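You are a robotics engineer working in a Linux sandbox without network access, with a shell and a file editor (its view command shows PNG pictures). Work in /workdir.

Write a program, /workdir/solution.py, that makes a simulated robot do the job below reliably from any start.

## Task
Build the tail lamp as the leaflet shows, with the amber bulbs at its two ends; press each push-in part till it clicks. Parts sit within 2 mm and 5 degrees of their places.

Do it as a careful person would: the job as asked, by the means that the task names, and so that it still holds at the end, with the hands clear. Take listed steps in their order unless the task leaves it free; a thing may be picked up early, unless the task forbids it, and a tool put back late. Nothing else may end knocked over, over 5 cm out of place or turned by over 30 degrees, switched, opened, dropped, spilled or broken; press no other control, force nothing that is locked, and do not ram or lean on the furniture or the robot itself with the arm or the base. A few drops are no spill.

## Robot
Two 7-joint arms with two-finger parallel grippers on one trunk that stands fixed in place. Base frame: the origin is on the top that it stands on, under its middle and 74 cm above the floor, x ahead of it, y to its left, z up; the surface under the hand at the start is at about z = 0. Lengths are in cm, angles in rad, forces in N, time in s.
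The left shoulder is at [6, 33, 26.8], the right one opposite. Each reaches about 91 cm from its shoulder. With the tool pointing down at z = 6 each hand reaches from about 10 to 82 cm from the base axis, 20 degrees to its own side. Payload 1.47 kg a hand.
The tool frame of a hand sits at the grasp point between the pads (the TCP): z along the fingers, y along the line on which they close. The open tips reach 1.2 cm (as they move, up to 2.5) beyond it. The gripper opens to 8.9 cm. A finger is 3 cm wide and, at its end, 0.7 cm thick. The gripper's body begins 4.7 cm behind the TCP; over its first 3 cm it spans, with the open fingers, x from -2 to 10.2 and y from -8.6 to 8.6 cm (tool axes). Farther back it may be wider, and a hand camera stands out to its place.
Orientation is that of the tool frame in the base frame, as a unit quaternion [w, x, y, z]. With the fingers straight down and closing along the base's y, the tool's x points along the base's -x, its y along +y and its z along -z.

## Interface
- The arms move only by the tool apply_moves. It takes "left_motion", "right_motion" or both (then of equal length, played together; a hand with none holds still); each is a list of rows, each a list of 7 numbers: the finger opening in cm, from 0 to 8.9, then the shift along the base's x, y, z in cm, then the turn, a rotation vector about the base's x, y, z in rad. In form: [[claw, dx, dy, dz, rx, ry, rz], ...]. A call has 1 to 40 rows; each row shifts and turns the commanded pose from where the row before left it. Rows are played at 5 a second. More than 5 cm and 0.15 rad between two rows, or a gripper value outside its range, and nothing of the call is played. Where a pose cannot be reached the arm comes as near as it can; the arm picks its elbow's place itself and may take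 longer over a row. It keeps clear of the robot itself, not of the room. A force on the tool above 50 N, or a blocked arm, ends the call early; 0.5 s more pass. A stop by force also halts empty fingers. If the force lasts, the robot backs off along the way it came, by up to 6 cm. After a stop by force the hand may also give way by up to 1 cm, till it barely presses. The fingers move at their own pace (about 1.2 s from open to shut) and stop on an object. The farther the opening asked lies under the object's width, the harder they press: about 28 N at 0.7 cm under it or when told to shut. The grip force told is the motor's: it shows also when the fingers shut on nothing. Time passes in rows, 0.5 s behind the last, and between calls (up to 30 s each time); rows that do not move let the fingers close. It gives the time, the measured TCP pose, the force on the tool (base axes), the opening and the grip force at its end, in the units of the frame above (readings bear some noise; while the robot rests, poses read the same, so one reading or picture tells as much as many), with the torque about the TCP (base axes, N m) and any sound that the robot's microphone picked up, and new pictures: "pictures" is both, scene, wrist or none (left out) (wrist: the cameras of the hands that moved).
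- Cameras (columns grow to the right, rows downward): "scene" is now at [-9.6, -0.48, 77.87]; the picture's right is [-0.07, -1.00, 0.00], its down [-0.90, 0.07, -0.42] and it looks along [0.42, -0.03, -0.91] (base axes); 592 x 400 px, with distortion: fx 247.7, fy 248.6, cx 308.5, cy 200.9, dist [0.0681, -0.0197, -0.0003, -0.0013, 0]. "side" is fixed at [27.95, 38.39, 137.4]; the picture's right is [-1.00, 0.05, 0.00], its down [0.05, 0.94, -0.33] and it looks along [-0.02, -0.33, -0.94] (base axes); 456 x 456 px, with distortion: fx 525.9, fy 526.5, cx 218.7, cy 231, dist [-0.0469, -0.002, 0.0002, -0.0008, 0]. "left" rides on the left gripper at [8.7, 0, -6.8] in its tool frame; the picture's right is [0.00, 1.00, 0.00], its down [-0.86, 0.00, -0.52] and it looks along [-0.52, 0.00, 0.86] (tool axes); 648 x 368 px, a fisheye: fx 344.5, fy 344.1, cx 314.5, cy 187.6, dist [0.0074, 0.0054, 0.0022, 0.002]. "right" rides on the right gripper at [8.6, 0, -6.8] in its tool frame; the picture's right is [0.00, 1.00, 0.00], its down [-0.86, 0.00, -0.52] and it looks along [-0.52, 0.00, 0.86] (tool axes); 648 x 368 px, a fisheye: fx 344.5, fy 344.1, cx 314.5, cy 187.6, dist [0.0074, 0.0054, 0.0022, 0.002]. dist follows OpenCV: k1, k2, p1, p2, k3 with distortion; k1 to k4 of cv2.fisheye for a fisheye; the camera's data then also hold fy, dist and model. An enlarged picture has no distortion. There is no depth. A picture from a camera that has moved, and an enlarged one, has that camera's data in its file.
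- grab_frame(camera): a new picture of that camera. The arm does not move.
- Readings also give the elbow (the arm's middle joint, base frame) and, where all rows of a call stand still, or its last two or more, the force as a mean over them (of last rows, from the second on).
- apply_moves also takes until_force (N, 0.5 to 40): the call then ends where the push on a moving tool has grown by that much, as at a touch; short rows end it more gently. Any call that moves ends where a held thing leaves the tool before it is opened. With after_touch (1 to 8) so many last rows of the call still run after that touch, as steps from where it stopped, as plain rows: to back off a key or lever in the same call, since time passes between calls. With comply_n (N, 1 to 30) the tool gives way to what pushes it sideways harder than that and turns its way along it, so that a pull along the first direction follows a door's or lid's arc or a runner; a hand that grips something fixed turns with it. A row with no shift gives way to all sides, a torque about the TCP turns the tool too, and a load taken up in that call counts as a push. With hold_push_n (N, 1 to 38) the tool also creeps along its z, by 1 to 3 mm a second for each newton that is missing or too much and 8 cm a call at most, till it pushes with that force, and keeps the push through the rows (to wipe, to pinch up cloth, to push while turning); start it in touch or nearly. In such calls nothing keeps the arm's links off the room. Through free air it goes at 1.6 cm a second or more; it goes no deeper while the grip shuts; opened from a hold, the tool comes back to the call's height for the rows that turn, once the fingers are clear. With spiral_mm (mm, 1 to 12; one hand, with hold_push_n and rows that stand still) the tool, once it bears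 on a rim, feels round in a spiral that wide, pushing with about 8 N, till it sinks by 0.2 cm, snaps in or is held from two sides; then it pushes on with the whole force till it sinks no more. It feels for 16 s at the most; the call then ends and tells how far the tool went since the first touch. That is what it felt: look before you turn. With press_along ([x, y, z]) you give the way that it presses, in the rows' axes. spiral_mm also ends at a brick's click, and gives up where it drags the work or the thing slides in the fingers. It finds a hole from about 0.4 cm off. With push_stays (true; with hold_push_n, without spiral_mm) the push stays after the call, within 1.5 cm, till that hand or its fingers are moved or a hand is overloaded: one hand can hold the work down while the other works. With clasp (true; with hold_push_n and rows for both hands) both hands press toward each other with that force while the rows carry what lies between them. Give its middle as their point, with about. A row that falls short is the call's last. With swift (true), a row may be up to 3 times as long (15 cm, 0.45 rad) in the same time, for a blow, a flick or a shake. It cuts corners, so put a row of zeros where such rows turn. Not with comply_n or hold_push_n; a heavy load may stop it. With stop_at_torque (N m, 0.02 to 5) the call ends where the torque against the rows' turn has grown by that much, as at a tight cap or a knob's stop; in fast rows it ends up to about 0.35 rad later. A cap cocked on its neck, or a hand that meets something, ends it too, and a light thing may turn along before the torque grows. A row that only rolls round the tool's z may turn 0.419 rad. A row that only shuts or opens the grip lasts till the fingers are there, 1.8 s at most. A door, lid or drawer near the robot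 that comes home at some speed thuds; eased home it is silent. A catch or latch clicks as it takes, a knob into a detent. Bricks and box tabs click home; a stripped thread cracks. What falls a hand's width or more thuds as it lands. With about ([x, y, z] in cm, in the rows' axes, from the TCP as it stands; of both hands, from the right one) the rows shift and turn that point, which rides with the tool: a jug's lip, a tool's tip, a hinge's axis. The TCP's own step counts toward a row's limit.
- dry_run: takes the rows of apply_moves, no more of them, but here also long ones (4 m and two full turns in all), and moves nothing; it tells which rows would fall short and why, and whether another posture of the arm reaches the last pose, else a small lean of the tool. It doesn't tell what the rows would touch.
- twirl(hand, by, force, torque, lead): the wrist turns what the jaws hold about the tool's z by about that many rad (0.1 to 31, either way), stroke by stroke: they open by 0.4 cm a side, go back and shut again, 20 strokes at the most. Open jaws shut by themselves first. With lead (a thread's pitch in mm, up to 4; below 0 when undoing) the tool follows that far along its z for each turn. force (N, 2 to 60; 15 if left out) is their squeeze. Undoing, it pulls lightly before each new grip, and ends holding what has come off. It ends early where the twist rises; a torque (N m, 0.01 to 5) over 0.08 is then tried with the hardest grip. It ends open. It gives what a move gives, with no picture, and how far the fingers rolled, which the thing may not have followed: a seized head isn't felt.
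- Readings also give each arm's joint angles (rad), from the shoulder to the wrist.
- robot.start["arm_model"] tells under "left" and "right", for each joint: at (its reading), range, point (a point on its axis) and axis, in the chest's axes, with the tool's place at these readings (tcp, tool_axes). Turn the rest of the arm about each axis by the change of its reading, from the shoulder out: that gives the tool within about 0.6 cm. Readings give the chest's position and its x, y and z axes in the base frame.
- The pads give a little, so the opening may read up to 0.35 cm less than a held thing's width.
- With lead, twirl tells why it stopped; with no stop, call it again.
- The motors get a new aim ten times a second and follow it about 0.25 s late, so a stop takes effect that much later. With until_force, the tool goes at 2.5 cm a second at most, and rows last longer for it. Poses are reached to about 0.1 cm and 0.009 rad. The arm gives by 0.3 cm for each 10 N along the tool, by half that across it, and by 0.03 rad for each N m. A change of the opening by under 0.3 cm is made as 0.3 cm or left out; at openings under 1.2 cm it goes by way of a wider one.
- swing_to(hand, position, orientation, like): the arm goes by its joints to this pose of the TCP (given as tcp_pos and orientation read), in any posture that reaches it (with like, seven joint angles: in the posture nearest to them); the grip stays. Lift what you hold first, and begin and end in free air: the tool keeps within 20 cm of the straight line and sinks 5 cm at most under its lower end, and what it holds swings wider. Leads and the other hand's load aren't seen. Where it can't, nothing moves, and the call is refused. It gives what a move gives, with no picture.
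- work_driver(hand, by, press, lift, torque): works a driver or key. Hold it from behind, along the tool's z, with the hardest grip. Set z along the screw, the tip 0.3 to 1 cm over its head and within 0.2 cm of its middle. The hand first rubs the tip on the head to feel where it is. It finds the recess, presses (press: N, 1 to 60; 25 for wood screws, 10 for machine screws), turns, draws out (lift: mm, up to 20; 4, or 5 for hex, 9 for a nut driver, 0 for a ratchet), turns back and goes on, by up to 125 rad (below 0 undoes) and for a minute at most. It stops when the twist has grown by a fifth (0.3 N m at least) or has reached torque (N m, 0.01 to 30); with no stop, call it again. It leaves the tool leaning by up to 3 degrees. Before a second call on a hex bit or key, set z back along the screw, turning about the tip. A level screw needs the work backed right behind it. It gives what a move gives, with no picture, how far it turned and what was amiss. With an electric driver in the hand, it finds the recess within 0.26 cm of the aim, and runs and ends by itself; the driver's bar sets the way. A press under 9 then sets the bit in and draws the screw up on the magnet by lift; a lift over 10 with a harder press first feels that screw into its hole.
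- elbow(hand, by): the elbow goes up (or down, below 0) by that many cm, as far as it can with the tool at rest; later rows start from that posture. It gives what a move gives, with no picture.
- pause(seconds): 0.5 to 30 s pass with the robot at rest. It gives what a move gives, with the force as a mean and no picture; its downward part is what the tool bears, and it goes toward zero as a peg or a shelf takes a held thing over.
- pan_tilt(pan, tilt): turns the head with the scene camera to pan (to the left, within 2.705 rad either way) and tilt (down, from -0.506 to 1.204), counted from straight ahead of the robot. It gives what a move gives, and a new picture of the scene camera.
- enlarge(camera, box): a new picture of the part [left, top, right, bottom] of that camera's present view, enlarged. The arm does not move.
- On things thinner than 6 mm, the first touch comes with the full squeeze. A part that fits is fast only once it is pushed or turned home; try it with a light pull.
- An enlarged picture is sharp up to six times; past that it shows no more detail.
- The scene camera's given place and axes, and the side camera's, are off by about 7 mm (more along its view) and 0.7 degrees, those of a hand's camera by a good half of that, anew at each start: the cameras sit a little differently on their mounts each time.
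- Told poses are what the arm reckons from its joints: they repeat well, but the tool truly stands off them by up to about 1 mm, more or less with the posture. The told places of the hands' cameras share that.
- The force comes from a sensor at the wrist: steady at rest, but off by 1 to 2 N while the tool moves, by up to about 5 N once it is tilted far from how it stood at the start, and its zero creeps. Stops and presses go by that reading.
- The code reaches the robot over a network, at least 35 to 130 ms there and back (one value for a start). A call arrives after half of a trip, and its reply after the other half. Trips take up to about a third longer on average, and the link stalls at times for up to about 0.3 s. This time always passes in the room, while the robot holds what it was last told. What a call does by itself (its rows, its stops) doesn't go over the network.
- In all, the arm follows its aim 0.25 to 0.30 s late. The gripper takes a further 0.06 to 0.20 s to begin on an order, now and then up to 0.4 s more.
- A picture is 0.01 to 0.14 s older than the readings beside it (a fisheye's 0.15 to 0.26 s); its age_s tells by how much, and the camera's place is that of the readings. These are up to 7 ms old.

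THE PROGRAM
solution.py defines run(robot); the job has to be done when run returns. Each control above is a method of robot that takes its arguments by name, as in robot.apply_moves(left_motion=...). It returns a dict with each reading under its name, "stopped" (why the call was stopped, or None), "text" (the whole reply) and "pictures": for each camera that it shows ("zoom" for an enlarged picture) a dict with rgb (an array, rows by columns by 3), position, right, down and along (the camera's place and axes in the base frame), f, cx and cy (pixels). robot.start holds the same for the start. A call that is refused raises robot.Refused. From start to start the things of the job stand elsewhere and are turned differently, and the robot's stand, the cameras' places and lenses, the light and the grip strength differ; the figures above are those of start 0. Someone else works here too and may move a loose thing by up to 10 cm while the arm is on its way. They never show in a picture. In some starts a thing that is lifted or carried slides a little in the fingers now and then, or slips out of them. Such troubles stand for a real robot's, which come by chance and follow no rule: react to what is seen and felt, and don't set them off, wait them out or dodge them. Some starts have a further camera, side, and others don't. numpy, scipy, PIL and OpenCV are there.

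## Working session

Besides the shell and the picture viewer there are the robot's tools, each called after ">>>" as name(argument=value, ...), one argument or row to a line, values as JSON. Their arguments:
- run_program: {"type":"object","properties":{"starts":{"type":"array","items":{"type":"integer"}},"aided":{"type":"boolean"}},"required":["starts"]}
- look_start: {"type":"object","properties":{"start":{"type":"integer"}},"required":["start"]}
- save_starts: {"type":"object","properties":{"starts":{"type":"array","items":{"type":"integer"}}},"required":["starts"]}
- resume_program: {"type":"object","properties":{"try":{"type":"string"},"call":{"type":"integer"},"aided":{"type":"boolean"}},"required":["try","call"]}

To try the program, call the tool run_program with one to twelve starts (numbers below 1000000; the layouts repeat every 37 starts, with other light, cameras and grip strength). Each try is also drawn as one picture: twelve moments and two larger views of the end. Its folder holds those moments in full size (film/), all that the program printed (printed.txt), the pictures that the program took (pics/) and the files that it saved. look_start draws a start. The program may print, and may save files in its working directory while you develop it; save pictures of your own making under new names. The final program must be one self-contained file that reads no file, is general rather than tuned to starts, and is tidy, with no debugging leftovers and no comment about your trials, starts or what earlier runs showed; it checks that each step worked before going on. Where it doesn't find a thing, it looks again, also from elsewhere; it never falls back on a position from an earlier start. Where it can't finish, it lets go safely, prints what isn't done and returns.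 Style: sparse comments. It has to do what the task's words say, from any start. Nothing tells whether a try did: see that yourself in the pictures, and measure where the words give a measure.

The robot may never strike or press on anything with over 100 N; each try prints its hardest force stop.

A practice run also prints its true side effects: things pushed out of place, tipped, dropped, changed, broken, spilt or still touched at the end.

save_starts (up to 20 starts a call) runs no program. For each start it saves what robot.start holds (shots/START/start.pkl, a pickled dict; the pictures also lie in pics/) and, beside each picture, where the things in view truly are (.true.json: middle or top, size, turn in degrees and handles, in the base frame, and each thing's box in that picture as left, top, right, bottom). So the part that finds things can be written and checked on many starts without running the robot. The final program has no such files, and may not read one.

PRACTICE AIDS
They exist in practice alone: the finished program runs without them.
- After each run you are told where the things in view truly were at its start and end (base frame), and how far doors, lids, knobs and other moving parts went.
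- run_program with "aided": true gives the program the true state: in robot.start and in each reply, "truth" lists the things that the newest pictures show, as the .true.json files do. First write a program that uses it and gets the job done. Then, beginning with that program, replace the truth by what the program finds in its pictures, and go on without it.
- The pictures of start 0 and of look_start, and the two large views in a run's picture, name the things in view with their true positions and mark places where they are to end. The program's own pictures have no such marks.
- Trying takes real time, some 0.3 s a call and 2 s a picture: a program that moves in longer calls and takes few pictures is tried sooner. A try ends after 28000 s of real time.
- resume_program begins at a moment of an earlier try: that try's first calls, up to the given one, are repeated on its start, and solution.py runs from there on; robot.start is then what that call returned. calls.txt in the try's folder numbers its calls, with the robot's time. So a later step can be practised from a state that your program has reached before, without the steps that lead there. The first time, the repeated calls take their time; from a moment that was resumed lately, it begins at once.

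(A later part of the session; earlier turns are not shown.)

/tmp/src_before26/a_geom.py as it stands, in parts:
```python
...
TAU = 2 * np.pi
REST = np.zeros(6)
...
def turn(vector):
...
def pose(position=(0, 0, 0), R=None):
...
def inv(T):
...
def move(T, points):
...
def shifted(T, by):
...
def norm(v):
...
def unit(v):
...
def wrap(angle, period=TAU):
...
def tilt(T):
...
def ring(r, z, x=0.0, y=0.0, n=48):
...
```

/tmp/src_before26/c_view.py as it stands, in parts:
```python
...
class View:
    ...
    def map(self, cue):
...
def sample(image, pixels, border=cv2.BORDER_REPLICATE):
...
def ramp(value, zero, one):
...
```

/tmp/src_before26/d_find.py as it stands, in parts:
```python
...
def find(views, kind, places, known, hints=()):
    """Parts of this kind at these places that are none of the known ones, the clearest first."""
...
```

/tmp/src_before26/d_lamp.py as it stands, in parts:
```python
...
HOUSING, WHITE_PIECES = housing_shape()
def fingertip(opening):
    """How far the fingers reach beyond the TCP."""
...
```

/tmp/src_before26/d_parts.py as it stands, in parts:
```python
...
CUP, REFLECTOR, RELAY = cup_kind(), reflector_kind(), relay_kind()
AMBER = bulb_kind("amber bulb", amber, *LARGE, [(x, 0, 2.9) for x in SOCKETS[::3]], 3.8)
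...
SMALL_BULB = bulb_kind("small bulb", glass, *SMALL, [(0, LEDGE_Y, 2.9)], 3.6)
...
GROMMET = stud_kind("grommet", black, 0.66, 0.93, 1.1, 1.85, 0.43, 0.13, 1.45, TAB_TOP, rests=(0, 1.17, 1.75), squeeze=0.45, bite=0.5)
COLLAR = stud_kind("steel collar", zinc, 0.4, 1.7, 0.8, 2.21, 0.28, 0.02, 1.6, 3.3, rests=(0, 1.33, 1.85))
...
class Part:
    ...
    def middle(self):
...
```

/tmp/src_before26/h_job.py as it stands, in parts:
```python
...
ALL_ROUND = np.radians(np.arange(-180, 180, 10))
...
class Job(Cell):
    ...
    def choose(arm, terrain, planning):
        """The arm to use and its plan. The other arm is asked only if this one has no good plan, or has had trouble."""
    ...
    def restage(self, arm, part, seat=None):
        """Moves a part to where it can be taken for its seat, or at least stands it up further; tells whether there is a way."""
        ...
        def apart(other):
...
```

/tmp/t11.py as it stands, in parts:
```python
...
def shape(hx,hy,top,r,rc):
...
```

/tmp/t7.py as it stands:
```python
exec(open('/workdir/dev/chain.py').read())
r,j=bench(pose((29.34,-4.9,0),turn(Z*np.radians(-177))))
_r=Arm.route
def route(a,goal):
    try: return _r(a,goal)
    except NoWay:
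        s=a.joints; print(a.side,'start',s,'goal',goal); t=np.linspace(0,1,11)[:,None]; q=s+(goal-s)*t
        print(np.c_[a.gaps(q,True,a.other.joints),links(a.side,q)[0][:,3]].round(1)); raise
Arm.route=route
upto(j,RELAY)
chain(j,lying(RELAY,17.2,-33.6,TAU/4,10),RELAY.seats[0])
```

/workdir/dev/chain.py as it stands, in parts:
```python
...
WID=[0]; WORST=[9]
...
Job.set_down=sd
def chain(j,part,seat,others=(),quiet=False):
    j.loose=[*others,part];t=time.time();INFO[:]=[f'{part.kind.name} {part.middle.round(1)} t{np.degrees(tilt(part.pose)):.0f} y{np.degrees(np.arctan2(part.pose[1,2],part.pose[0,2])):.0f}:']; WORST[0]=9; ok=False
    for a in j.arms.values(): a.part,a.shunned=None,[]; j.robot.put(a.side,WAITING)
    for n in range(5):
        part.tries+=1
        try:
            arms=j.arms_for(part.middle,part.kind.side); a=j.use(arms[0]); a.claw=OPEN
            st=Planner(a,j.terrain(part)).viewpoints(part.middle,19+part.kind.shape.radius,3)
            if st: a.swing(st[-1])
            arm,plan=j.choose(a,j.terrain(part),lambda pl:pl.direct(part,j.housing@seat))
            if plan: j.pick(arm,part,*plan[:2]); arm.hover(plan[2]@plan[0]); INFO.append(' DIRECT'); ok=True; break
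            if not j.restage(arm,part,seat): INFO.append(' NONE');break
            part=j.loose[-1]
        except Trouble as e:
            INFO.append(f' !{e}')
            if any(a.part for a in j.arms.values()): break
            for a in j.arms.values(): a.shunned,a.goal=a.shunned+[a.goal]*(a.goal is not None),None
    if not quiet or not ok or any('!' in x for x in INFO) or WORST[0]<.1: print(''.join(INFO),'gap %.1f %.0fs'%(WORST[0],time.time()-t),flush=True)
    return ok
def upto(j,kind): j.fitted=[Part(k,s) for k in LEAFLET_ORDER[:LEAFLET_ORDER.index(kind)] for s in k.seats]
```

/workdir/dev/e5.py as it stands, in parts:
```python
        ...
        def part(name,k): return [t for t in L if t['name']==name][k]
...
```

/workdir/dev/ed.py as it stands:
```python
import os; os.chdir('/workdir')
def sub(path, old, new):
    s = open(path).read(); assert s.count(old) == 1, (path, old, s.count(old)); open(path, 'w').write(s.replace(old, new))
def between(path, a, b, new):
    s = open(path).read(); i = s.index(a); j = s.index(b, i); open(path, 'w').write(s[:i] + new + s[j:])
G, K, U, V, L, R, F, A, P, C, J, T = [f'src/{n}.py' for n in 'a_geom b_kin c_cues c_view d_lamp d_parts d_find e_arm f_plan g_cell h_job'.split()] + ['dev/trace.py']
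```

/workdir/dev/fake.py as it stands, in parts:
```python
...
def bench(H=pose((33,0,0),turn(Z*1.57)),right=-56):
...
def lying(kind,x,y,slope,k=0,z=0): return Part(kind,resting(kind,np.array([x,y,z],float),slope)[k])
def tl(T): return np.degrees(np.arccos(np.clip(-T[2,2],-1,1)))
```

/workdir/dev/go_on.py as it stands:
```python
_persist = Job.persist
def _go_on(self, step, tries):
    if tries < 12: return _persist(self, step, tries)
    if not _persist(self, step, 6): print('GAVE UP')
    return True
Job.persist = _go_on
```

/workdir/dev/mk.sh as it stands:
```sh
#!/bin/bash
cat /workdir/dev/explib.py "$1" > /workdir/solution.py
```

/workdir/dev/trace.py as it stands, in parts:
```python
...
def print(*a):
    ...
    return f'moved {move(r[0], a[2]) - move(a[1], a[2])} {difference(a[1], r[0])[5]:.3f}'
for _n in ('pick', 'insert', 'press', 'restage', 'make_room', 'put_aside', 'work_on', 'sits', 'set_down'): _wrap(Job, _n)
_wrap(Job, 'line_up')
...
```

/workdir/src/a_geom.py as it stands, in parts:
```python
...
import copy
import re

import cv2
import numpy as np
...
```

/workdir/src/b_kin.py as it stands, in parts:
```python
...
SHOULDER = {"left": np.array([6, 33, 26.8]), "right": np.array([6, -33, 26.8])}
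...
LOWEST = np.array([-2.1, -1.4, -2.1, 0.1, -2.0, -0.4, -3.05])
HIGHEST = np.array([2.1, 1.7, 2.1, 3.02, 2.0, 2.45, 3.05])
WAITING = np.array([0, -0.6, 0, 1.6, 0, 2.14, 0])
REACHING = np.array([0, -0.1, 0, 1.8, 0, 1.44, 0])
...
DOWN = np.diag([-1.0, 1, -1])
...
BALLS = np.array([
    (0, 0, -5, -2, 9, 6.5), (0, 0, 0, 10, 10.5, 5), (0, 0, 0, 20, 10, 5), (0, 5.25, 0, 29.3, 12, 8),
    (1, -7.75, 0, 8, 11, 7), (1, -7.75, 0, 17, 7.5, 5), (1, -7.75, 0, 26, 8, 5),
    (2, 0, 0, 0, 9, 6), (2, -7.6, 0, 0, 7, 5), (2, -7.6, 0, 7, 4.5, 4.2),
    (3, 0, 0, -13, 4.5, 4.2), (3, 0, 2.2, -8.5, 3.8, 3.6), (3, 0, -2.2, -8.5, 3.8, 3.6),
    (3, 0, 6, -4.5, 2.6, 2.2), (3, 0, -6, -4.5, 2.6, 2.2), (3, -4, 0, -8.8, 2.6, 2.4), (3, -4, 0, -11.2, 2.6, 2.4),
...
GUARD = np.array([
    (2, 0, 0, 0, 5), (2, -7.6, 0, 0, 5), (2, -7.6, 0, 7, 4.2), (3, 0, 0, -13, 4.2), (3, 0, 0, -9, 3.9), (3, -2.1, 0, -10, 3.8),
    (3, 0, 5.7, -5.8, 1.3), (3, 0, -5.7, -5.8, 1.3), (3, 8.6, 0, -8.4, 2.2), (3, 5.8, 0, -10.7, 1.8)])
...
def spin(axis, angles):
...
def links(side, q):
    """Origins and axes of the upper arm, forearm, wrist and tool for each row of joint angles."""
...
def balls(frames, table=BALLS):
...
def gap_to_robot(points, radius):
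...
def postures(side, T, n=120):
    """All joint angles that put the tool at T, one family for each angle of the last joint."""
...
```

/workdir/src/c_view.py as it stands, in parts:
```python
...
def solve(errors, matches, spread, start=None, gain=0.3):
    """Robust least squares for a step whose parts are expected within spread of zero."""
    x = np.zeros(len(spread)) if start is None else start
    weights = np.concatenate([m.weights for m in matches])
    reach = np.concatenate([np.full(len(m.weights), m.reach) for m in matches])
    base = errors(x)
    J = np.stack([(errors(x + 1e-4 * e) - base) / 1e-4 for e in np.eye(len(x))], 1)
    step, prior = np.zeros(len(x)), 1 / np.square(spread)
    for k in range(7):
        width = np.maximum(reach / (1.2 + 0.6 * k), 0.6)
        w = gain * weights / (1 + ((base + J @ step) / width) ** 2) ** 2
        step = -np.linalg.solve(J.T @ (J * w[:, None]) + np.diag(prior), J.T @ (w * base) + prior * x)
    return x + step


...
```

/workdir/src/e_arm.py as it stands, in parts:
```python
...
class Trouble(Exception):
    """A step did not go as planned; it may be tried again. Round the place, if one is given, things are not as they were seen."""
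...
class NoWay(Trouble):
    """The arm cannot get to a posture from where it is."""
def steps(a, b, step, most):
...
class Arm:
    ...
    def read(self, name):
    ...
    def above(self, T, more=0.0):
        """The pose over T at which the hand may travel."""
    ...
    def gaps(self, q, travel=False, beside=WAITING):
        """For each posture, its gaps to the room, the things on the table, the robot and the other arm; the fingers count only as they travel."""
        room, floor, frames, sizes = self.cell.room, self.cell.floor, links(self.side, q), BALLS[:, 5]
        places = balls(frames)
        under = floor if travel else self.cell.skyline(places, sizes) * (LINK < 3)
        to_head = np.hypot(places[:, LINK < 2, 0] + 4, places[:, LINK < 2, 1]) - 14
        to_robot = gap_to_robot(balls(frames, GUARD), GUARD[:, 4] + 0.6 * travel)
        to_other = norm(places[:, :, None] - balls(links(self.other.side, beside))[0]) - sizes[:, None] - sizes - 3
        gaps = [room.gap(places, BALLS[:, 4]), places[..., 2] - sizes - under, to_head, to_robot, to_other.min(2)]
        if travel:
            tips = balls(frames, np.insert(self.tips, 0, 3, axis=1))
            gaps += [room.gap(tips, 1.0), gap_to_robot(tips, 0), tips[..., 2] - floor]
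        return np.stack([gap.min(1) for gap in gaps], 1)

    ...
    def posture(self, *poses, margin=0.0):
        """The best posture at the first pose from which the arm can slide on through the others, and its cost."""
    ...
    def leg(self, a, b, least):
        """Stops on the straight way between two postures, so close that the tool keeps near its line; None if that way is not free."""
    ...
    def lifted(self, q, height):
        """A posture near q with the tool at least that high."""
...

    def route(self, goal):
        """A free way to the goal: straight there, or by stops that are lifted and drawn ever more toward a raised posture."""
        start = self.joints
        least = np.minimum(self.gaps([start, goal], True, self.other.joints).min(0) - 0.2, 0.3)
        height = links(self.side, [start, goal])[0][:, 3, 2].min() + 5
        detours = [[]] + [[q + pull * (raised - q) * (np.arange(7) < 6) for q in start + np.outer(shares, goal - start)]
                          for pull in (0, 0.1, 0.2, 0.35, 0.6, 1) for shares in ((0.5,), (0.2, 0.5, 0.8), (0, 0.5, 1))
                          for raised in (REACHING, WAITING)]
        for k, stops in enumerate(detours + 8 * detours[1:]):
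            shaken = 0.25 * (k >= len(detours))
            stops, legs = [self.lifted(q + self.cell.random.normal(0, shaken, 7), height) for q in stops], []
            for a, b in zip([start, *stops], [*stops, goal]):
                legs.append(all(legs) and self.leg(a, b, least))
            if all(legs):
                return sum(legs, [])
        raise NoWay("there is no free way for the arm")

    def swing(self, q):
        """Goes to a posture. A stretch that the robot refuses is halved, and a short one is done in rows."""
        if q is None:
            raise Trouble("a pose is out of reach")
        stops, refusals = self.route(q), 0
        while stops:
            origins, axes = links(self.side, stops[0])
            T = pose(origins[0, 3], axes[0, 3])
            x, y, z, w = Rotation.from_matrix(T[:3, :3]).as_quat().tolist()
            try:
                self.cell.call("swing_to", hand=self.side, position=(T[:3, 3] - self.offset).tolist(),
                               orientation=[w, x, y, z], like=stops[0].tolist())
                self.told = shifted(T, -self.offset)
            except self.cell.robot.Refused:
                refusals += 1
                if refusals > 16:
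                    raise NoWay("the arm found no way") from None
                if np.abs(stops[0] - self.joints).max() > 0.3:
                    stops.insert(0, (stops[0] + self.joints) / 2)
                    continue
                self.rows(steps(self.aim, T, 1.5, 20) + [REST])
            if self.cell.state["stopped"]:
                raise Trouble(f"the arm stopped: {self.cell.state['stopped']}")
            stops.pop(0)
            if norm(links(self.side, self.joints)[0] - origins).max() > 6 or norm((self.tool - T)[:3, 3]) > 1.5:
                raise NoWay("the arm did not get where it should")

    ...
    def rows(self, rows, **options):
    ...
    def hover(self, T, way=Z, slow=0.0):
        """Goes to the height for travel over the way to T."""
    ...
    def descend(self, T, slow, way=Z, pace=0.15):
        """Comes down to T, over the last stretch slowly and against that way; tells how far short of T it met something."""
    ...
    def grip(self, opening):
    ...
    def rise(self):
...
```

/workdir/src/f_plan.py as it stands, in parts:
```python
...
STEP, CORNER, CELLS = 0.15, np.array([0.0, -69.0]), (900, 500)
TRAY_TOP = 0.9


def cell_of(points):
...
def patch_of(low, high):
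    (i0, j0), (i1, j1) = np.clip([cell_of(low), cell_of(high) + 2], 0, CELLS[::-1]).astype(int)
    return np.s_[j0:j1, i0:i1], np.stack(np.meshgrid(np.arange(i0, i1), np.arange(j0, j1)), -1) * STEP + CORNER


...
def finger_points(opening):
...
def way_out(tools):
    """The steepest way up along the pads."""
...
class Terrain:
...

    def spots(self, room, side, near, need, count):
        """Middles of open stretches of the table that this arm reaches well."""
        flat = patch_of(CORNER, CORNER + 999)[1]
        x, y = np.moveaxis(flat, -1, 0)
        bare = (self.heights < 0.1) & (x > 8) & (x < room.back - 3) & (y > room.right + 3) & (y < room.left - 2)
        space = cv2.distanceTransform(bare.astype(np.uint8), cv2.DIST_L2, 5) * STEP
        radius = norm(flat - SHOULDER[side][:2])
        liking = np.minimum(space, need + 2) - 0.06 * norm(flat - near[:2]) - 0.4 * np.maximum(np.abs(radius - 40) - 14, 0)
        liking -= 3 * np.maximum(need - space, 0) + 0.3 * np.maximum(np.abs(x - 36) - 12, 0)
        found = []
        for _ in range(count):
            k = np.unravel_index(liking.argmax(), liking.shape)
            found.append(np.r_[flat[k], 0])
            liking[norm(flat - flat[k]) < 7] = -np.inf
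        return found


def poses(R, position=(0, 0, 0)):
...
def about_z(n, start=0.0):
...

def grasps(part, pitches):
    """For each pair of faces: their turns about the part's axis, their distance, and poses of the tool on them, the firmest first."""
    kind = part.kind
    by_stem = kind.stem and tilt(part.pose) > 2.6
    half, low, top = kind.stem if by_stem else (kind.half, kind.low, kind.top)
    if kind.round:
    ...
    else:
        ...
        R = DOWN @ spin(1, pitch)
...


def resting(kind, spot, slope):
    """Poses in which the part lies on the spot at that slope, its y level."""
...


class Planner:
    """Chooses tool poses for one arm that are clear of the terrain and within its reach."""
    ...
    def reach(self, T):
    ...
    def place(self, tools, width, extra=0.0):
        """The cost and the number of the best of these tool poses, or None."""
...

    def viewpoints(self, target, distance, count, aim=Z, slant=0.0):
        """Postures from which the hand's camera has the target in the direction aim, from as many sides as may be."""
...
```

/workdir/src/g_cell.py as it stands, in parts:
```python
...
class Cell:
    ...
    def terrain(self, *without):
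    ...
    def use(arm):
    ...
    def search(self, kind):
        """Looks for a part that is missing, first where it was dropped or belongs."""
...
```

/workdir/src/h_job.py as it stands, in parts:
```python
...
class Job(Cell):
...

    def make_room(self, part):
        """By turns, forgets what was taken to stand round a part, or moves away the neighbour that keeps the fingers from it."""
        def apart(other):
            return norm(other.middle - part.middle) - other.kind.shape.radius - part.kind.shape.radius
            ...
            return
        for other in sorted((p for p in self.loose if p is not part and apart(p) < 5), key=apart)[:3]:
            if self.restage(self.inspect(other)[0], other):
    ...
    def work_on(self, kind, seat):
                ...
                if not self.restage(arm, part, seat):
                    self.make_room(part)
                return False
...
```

```bash
cd /workdir; cat > /tmp/ed2.py <<'E'
exec(open('/workdir/dev/ed.py').read())
between(A, "    def route(self, goal):", "    def swing(self", '''    def detours(self, start, goal):
        """Lists of stops between two postures: lifted, and drawn ever more toward a raised posture."""
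        height = links(self.side, [start, goal])[0][:, 3, 2].min() + 5
        for pull, shares, raised in product((0, 0.1, 0.2, 0.35, 0.6, 1), ((0.5,), (0.2, 0.5, 0.8), (0, 0.5, 1)), (REACHING, WAITING)):
            yield [self.lifted(q + pull * (raised - q) * (np.arange(7) < 6), height) for q in start + np.outer(shares, goal - start)]

    def explore(self, start, goal, least):
        """Stops of a free way, found by growing a tree of short steps from each end."""
        trees = [[start]], [[goal]]
        for k in range(1500):
            own, other = trees[k % 2], trees[1 - k % 2]
            target = self.cell.random.uniform(LOWEST + 0.06, HIGHEST - 0.06)
            path = own[norm(np.array([p[-1] for p in own]) - target).argmin()]
            q = path[-1] + (target - path[-1]) * min(self.cell.random.uniform(0.2, 1.2) / norm(target - path[-1]), 1)
            if self.leg(path[-1], q, least):
                own.append(path + [q])
                rest = other[norm(np.array([p[-1] for p in other]) - q).argmin()]
                if self.leg(q, rest[-1], least):
                    yield (own[-1] + rest[::-1])[::1 - 2 * (k % 2)][1:-1]

    def route(self, goal):
        """A free way to the goal, with as few stops as may be."""
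        start = self.joints
        least = np.minimum(self.gaps([start, goal], True, self.other.joints).min(0) - 0.2, 0.3)
        for stops in chain([[]], self.detours(start, goal), self.explore(start, goal, least)):
            stops = [start, *stops, goal]
            if all(self.leg(a, b, least) for a, b in zip(stops, stops[1:])):
                for k in range(len(stops) - 2, 0, -1):
                    if self.leg(stops[k - 1], stops[k + 1], least):
                        stops.pop(k)
                return [q for a, b in zip(stops, stops[1:]) for q in self.leg(a, b, least)]
        raise NoWay("there is no free way for the arm")

''')
sub(G, "import re\n", "import re\nfrom itertools import chain, product\n")
between(P, "def grasps(part", "def resting(", '''def depth_in_pad(points, tip):
    corner = np.stack([np.abs(points[..., 0]) - 1.0, points[..., 2] - tip + 0.5], -1)
    return 0.5 - norm(np.maximum(corner, 0)) - np.minimum(corner.max(-1), 0)


def grasps(part, pitches):
    """For each pair of faces: their turns about the part's axis, their distance, and poses of the tool on them, the firmest first."""
    kind = part.kind
    by_stem = kind.stem and tilt(part.pose) > 2.6
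    half, low, top = kind.stem if by_stem else (kind.half, kind.low, kind.top)
    if kind.round:
        faces = [(about_z(24, np.arctan2(part.pose[2, 1], part.pose[2, 0])), 2 * half[0], 0.0)]
    else:
        faces = [(about_z(2, k * TAU / 4), 2 * half[1 - k], half[k]) for k in (0, 1) if half[1 - k] < 3.8]
    for turns, width, across in faces:
        depths = (0.3, 0.4, 0.5, 0.6, 0.72, 0.85, 1.0, 1.15, 1.3, 1.5) if kind.round else (1.0, 1.4, 1.8, 2.2, 2.8, 3.4)
        depths = [depth for depth in depths if by_stem or depth >= kind.bite]
        pitch, depth, aside = (a.ravel() for a in np.meshgrid(pitches, depths, np.arange(-1.6, 1.7, 0.2)))
        long, tip = (top - low) / 2, fingertip(width)
        beyond = depth - long * np.abs(np.cos(pitch)) - across * np.abs(np.sin(pitch))
        R = DOWN @ spin(1, pitch)
        origin = Z * (low + long) - np.einsum("nij,nj->ni", R, np.c_[aside, 0 * aside, tip - beyond])
        face = np.array([(x, 0, z) for x in np.unique(np.linspace(-across, across, 15)) for z in np.linspace(low, top, 15)])
        firm = ramp(depth_in_pad((face - origin[:, None]) @ R, tip), 0, 0.3).mean(1) * 2 * long * max(across, 1)
        if by_stem:
            head = Z * top + np.outer(np.linspace(-1, 1, 15), X * kind.half[0])
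            firm *= depth_in_pad((head - origin[:, None]) @ R, tip).max(1) < 0
        cost = 0.6 / (firm + 0.1) + 0.25 * aside ** 2 + 1.5 * np.minimum(wrap(pitch - kind.pitch) ** 2, 1)
        order = np.argsort(cost)
        order = order[firm[order] > 0.12]
        yield turns, width, poses(R[order], origin[order]), cost[order]


''')
E
python /tmp/ed2.py; sed -i 's/^def chain(j/def trychain(j/' dev/chain.py; sed -i 's/ chain(j/ trychain(j/; s/^chain(j/trychain(j/' /tmp/t6.py /tmp/t7.py; python /tmp/t7.py; cat > /tmp/t6.py <<'E'
exec(open('/workdir/dev/chain.py').read())
r,j=bench(pose((29.34,-4.9,0),turn(Z*np.radians(-177))))
upto(j,GROMMET)
for x,y in ((14.9,36.4),(15.3,29.9),(24,53)):
    for s in (np.pi,): trychain(j,lying(GROMMET,x,y,s),GROMMET.seats[0])
E
python /tmp/t6.py; python - <<'E'
import glob,json,numpy as np,re
P=[]
for f in sorted(glob.glob('/workdir/runs/02[1-4]_start*/log.txt')):
    s=open(f).read(); i=s.find('> work_on'); 
    g=re.findall(r'<grommet \[([^\]]*)\] t(\d+)',s[:i].split('< survey')[-1].split('doubtful')[0])
    P.append((int(re.search(r'start(\d+)',f)[1])%37,[(np.array(a.split(),float)[:2].round().tolist(),t) for a,t in g]))
for p in sorted(dict(P).items()): print(p)
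E
```

```text
relay [ 17.2 -33.6   1.5] t90 y-60: r30/60>[ 39. -19.]t0 r20 DIRECT gap 0.3 5s
grommet [14.9 36.4  0.9] t180 y0: r20/60>[ 38. -18.]t100 r10/23>[ 31. -18.]t67 r47 DIRECT gap 0.4 14s
grommet [15.3 29.9  0.9] t180 y0: NONE gap 9.0 18s
grommet [24.  53.   0.9] t180 y0: l60/20>[31. 13.]t100 r10/23>[ 31. -18.]t67 r7/60>[ 38. -18.]t0 r0 DIRECT gap 5.8 23s
(0, [([15.0, 36.0], '3'), ([25.0, 33.0], '1')])
(1, [([16.0, 39.0], '15'), ([15.0, 30.0], '176')])
(2, [([18.0, 33.0], '4'), ([23.0, 42.0], '9')])
(3, [([18.0, 30.0], '5'), ([25.0, 34.0], '2')])
(4, [([18.0, 38.0], '3'), ([25.0, 41.0], '22')])
(5, [([20.0, 41.0], '3'), ([20.0, 48.0], '2')])
(6, [([17.0, 38.0], '12'), ([15.0, 47.0], '6')])
(7, [([25.0, 47.0], '3'), ([21.0, 42.0], '8')])
(8, [([16.0, 37.0], '1'), ([20.0, 40.0], '5')])
(9, [([19.0, 49.0], '3'), ([24.0, 53.0], '5')])
(10, [([17.0, 31.0], '9'), ([16.0, 27.0], '178')])
(11, [([20.0, 52.0], '0'), ([20.0, 38.0], '2')])
(12, [([19.0, 33.0], '7'), ([26.0, 43.0], '64')])
(13, [([14.0, 47.0], '1'), ([17.0, 42.0], '1')])
(14, [([19.0, 37.0], '21'), ([17.0, 24.0], '12')])
(15, [([14.0, 40.0], '7'), ([18.0, 46.0], '7')])
(16, [([15.0, 38.0], '178'), ([18.0, 47.0], '8')])
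(17, [([29.0, 52.0], '3'), ([22.0, 44.0], '14')])
(18, [([18.0, 38.0], '1'), ([23.0, 38.0], '4')])
(19, [([18.0, 35.0], '1'), ([21.0, 45.0], '3')])
```

```bash
cd /workdir; cat > /tmp/t8.py <<'E'
exec(open('/workdir/dev/chain.py').read())
r,j=bench(pose((29.34,-4.9,0),turn(Z*np.radians(-177))))
upto(j,GROMMET)
p=lying(GROMMET,15.3,29.9,np.pi); j.loose=[p]; ter=j.terrain(p)
for turns,width,styles,costs in grasps(p,ALL_ROUND):
    picks=(p.pose@turns)[:,None]@styles; c=ter.cost(picks,width,width+.7); ok=np.argwhere(np.isfinite(c)); print(len(styles),len(ok))
    for side in ('left','right'):
        a=j.arms[side]; pl=Planner(a,ter); R=[]
        for i,k in ok[::max(len(ok)//150,1)]:
            T=picks[i,k]; R.append((tl(T),pl.reach(T),a.posture(T,margin=.6)[1],a.posture(T,margin=.2)[1],costs[k],k))
        R=np.array(R); print(side,np.isfinite(R[:,1:4]).sum(0)); print(R[np.argsort(R[:,3])[:6]])
E
python /tmp/t8.py
```

```text
561 28
left [0 0 0]
[[ 20.      inf    inf    inf   3.69 370.  ]
 [ 20.      inf    inf    inf   3.72 381.  ]
 [ 20.      inf    inf    inf   3.77 404.  ]
 [ 20.      inf    inf    inf   3.84 424.  ]
 [ 20.      inf    inf    inf   4.06 456.  ]
 [ 20.      inf    inf    inf   3.68 367.  ]]
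right [ 0 25 26]
[[ 20.      inf   0.63   0.63   4.06 456.  ]
 [ 20.      inf   0.73   0.73   3.84 424.  ]
 [ 20.      inf   0.81   0.81   4.06 456.  ]
 [ 20.      inf   0.82   0.82   3.77 404.  ]
 [ 20.      inf   0.9    0.9    3.84 424.  ]
 [ 20.      inf   0.91   0.91   4.06 456.  ]]
```

```bash
cd /workdir; cat >> /tmp/t8.py <<'E'
    i,k=ok[0]; T=picks[i,k]; over=a.above(shifted(T, 2.5 * way_out(T)), 1.0); print(T,over[:3,3])
    for U in (T,over):
        q=postures('right',U); g=a.gaps(q); b=g.min(1).argmax(); print(len(q),q[b],g[b])
        d=norm(balls(links('right',q[b]))[0][:,None]-balls(links('left',WAITING))[0])-BALLS[:,5,None]-BALLS[:,5]-3; print(np.unravel_index(d.argmin(),d.shape))
E
python /tmp/t8.py | tail -9
```

```text
 [ 20.      inf   0.91   0.91   4.06 456.  ]]
[[ 0.94  0.   -0.34 16.36]
 [ 0.   -1.   -0.   29.9 ]
 [-0.34  0.   -0.94  3.76]
 [ 0.    0.    0.    1.  ]] [18.45 29.45 12.55]
24 [ 0.99  0.93  0.46  1.33 -0.03  1.04  1.31] [ 5.31  5.51 10.46  1.01  1.45]
(np.int64(7), np.int64(0))
23 [1.03 0.79 0.36 1.25 0.09 1.23 1.26] [11.42 13.35  9.75  2.88 -0.83]
(np.int64(15), np.int64(0))
```

```bash
cd /workdir; cat > /tmp/ed3.py <<'E'
exec(open('/workdir/dev/ed.py').read())
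sub(K, "    (0, 0, -5, -2, 9, 6.5), (0, 0, 0, 10, 10.5, 5),", "    (0, 0, 0, 10, 10.5, 5),")
sub(A, "        places = balls(frames)\n", "        places, guards = balls(frames), balls(frames, GUARD)\n")
sub(A, "        to_robot = gap_to_robot(balls(frames, GUARD), GUARD[:, 4] + 0.6 * travel)\n",
"""        to_shoulder = norm(guards - SHOULDER[self.other.side] + (0, 5, 2)) - 9
        to_robot = np.minimum(gap_to_robot(guards, 0), to_shoulder) - GUARD[:, 4] - 0.6 * travel
""")
sub(A, "- sizes[:, None] - sizes - 3\n", "- sizes[:, None] - sizes - 2 - travel\n")
E
python /tmp/ed3.py; python /tmp/t6.py
cat > /tmp/t9.py <<'E'
exec(open('/workdir/dev/chain.py').read())
seed=int(sys.argv[1]); rng=np.random.default_rng(seed); n=0; good=0; t0=time.time()
while time.time()-t0<float(sys.argv[2]):
    r,j=bench(pose((rng.uniform(27,36),rng.uniform(-5,5),0),turn(Z*rng.uniform(-3.14,3.14))))
    kind=[GROMMET,GROMMET,GROMMET,RELAY,COLLAR,SMALL_BULB,AMBER,REFLECTOR][rng.integers(8)]; upto(j,kind)
    s=1 if kind.side=='left' else -1
    a=rng.uniform(-1,1.1); rad=rng.uniform(8.3,12)+kind.shape.radius if rng.random()<.6 else rng.uniform(13,25)
    x,y=6+rad*np.cos(a),s*33+s*rad*np.sin(a)
    if not -49<y<54: continue
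    slope={GROMMET:[0,0,1.17,np.pi],RELAY:[0,TAU/4],COLLAR:[1.33],SMALL_BULB:[TAU/4],AMBER:[TAU/4],REFLECTOR:[.65,np.pi]}[kind]
    p=lying(kind,x,y,rng.choice(slope),rng.integers(12))
    if min(s.depth(move(inv(j.housing),p.middle[None]))[0]*-1 for s in HOUSING.solids)<3: continue
    n+=1; good+=trychain(j,p,kind.seats[rng.integers(len(kind.seats))],quiet=True)
print(good,'of',n)
E
(python /tmp/t9.py 1 400 > /tmp/o1 2>&1 &  python /tmp/t9.py 2 400 > /tmp/o2 2>&1; wait); cat /tmp/o1 /tmp/o2
```

```text
grommet [14.9 36.4  0.9] t180 y0: r20/60>[ 38. -18.]t100 r10/23>[ 31. -18.]t67 r47 DIRECT gap 0.4 15s
grommet [15.3 29.9  0.9] t180 y0: r20/60>[ 31. -18.]t100 l10/23>[31. 13.]t67 l17/50>[31. 13.]t0 l0 DIRECT gap 0.6 28s
grommet [24.  53.   0.9] t180 y0: l60/20>[31. 13.]t100 r10/23>[ 31. -18.]t67 r7/60>[ 38. -18.]t0 r0 DIRECT gap 5.8 23s
grommet [13.  42.3  1. ] t67 y-60: NONE gap 9.0 11s
51 of 52
grommet [15.4 25.3  0.9] t180 y150: r60/20>[ 31. -14.]t100 l10/23>[31. 17.]t67 r17 !a pose is out of reach gap 2.0 14s
small bulb [15.5 26.4  0.6] t90 y-120: NONE gap 9.0 11s
grommet [16.1 39.7  0.9] t0 y0: l30 !a pose is out of reach r40 DIRECT gap 0.7 6s
45 of 47
```

```bash
cd /workdir; cat > /tmp/ed4.py <<'E'
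exec(open('/workdir/dev/ed.py').read())
between(P, "    def spots(self", "        radius = norm(flat - SHOULDER", '''    def space(self, room):
        """For each cell, how far the table is bare all round it."""
        x, y = np.moveaxis(PLAN, -1, 0)
        bare = (self.heights < 0.1) & (x > 8) & (x < room.back - 3) & (y > room.right + 3) & (y < room.left - 2)
        return cv2.distanceTransform(bare.astype(np.uint8), cv2.DIST_L2, 5) * STEP

    def spots(self, room, side, near, need, count):
        """Middles of open stretches of the table that this arm reaches well."""
        space = self.space(room)
''')
sub(P, "radius = norm(flat - SHOULDER[side][:2])", "radius = norm(PLAN - SHOULDER[side][:2])")
sub(P, "0.06 * norm(flat - near[:2])", "0.06 * norm(PLAN - near[:2])")
sub(P, "np.abs(x - 36) - 12", "np.abs(PLAN[..., 0] - 36) - 12")
sub(P, """np.r_[flat[k], 0])
            liking[norm(flat - flat[k]) < 7]""", """np.r_[PLAN[k], 0])
            liking[norm(PLAN - PLAN[k]) < 7]""")
sub(P, '''TRAY_TOP = 0.9
''', '''PLAN = np.stack(np.meshgrid(np.arange(CELLS[1]), np.arange(CELLS[0])), -1) * STEP + CORNER
TRAY_TOP = 0.9
''')
sub(P, "    return np.s_[j0:j1, i0:i1], np.stack(np.meshgrid(np.arange(i0, i1), np.arange(j0, j1)), -1) * STEP + CORNER", "    return np.s_[j0:j1, i0:i1], PLAN[j0:j1, i0:i1]")
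sub(P, '''    def viewpoints(self''', '''    def shove(self, part, start):
        """Where the shut fingers can be set beside a part, on the terrain that has it, and the step that pushes it into the open."""
        corners, space = move(part.pose, part.kind.shape.corners), self.terrain.space(self.arm.cell.room)
        choices = []
        for R, side, lean, z in product(about_z(24)[:, :3, :3], (1, -1), (0, 0.35, -0.35), (0.35, TRAY_TOP + 0.25)):
            way = side * R[:, 1]
            ahead = corners + np.linspace(1, 3, 5)[:, None, None] * way
            gain = np.diff(sample(space, cell_of([part.middle, part.middle + 3 * way])))[0]
            if gain > 1 and z < part.top - 0.2 and (sample(self.terrain.heights, cell_of(ahead)) < ahead[..., 2] + 0.2).all():
                tip = part.middle * (1, 1, 0) + way * (((corners - part.middle) @ way).min() - 1.6) + Z * z
                choices.append((pose(tip, R @ turn(X * lean) @ DOWN) @ pose(-Z * fingertip(0)), 4.6 * way, z + abs(lean) - gain))
        if choices:
            tools, pushes, costs = map(np.array, zip(*choices))
            costs += sum(self.terrain.cost(poses(tools[:, :3, :3], tools[:, :3, 3] + share * pushes), 0) for share in (0.3, 0.65, 1))
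            plan = self.place(tools, 0, costs + start.cost(tools, 0) + 3)
            return plan and (plan[0], tools[plan[1]], pushes[plan[1]])

    def viewpoints(self''')
between(J, "    def make_room(self", "        def apart(other)", '''    def shove(self, arm, part):
        """Pushes a part into the open with the fingertips; tells whether there is a way."""
        terrain = self.terrain()
        arm, plan = self.choose(arm, self.terrain(part), lambda planner: planner.shove(part, terrain))
        if plan:
            T, push = plan
            self.use(arm).rise()
            arm.grip(0)
            arm.hover(T)
            if arm.descend(T, part.top + 0.5):
                raise Trouble(f"the fingers met something beside the {part.kind.name}", part.middle)
            arm.rows(steps(T, shifted(T, push), 0.2, 30) + [REST], until_force=5)
            part.pose = shifted(part.pose, unit(push) * max(norm((arm.tool - T)[:3, 3]) - 0.9, 0))
            arm.rise()
        return bool(plan)

    def make_room(self, arm, part):
        """By turns, forgets what was taken to stand round a part, or gets it away from what keeps the fingers from it."""
''')
sub(J, "        for other in sorted((p for p in self.loose if p is not part and apart(p) < 5)", "        if self.shove(arm, part):\n            return\n        for other in sorted((p for p in self.loose if p is not part and apart(p) < 5)")
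sub(J, "self.make_room(part)", "self.make_room(arm, part)")
sub(T, "'restage', 'make_room',", "'restage', 'make_room', 'shove',")
sub('dev/chain.py', "            if not j.restage(arm,part,seat): INFO.append(' NONE');break\n", """            if not j.restage(arm,part,seat):
                m=part.middle; WID[0]=0
                if not j.shove(arm,part): INFO.append(' NONE');break
                INFO.append(f' shove{(part.middle-m)[:2].round(1)}')
""")
sub('dev/chain.py', "range(5):\n        part.tries", "range(7):\n        part.tries")
E
python /tmp/ed4.py; cat > /tmp/t6.py <<'E'
exec(open('/workdir/dev/chain.py').read())
r,j=bench(pose((29.34,-4.9,0),turn(Z*np.radians(-177))))
upto(j,GROMMET)
trychain(j,lying(GROMMET,13,42.3,1.17,10),GROMMET.seats[0])
trychain(j,lying(GROMMET,24,53,1.17,0),GROMMET.seats[0])
trychain(j,lying(SMALL_BULB,15.5,26.4,TAU/4,8),SMALL_BULB.seats[0])
j.relief[patch_of(np.array([28,20]),np.array([42,45]))[0]]=.9
upto(j,COLLAR)
for k in (0,2,3,4): trychain(j,lying(COLLAR,27.1 if k else 26.7,30,1.33,k),COLLAR.seats[0])
E
python /tmp/t6.py
```

```text
grommet [13.  42.3  1. ] t67 y-60: NONE gap 9.0 11s
grommet [24. 53.  1.] t67 y0: shove[ 3.2 -1.8] l57 DIRECT gap 8.5 23s
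small bulb [15.5 26.4  0.6] t90 y-120: NONE gap 9.0 10s
steel collar [26.7 30.   0.6] t76 y0: l56/20>[24. 12.]t0 l0 DIRECT gap 7.5 12s
steel collar [27.1 30.   0.6] t76 y60: shove[-3.7  0. ] l56 DIRECT gap 1.6 10s
steel collar [27.1 30.   0.6] t76 y90: shove[-3.7  0. ] l46 DIRECT gap 1.1 10s
steel collar [27.1 30.   0.6] t76 y120: shove[-3.7  0. ] r4/4>[ 38. -18.]t76 r36 DIRECT gap 0.8 17s
```

```bash
cd /workdir; cat > /tmp/ed5.py <<'E'
exec(open('/workdir/dev/ed.py').read())
between(P, "    def shove(self", "        if choices:\n            tools, pushes", '''    def shove(self, part, start):
        """Where the shut fingers can be set beside a part, on the terrain that has it, and the step that pushes it into the open."""
        corners, space = move(part.pose, part.kind.shape.corners), self.terrain.space(self.arm.cell.room)
        choices = []
        for way in ring(1, 0, n=24):
            ahead = corners + np.linspace(1, 3, 5)[:, None, None] * way
            gain = np.diff(sample(space, cell_of([part.middle, part.middle + 3 * way])))[0]
            if gain < 0.4 or (sample(self.terrain.heights, cell_of(ahead)) > ahead[..., 2] + 0.2).any():
                continue
            behind = part.middle * (1, 1, 0) + way * (((corners - part.middle) @ way).min() - 1.6)
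            for side, lean in product((1, -1), [0 * Z, *ring(0.35, 0, n=8), *ring(0.62, 0, n=8)]):
                R = turn(lean) @ np.c_[np.cross(side * way, Z), side * way, Z] @ DOWN
                tips = finger_points(0) @ R.T
                lowest = np.r_[tips[tips[:, 2] < tips[:, 2].min() + 0.35, :2].mean(0), tips[:, 2].min()]
                choices += [(pose(behind + Z * z - lowest, R), 4.6 * way, z + norm(lean) - gain)
                            for z in (0.35, TRAY_TOP + 0.25) if z < part.top - 0.2]
''')
E
python /tmp/ed5.py; python /tmp/t6.py; ./mk.sh dev dev/go_on.py
```

```text
grommet [13.  42.3  1. ] t67 y-60: shove[3.7 0. ] l27/23>[31. 13.]t67 r47 DIRECT gap 0.2 21s
grommet [24. 53.  1.] t67 y0: shove[-3.2 -1.9] l57 DIRECT gap 5.5 23s
small bulb [15.5 26.4  0.6] t90 y-120: shove[3.6 1. ] l60/60>[31. 13.]t90 r0/0>[ 31. -18.]t90 l0/0>[31. 13.]t90 r0/0>[ 31. -18.]t90 l0/0>[31. 13.]t90 r0/0>[ 31. -18.]t90 gap -0.2 78s
steel collar [26.7 30.   0.6] t76 y0: l56/20>[24. 12.]t0 l0 DIRECT gap 7.5 12s
steel collar [27.1 30.   0.6] t76 y60: shove[-3.7  0. ] l56 DIRECT gap 1.6 9s
steel collar [27.1 30.   0.6] t76 y90: shove[-3.7  0. ] l46 DIRECT gap 1.1 9s
steel collar [27.1 30.   0.6] t76 y120: shove[-3.7  0. ] r4/4>[ 38. -18.]t76 r36 DIRECT gap 0.8 17s
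2112 solution.py
```

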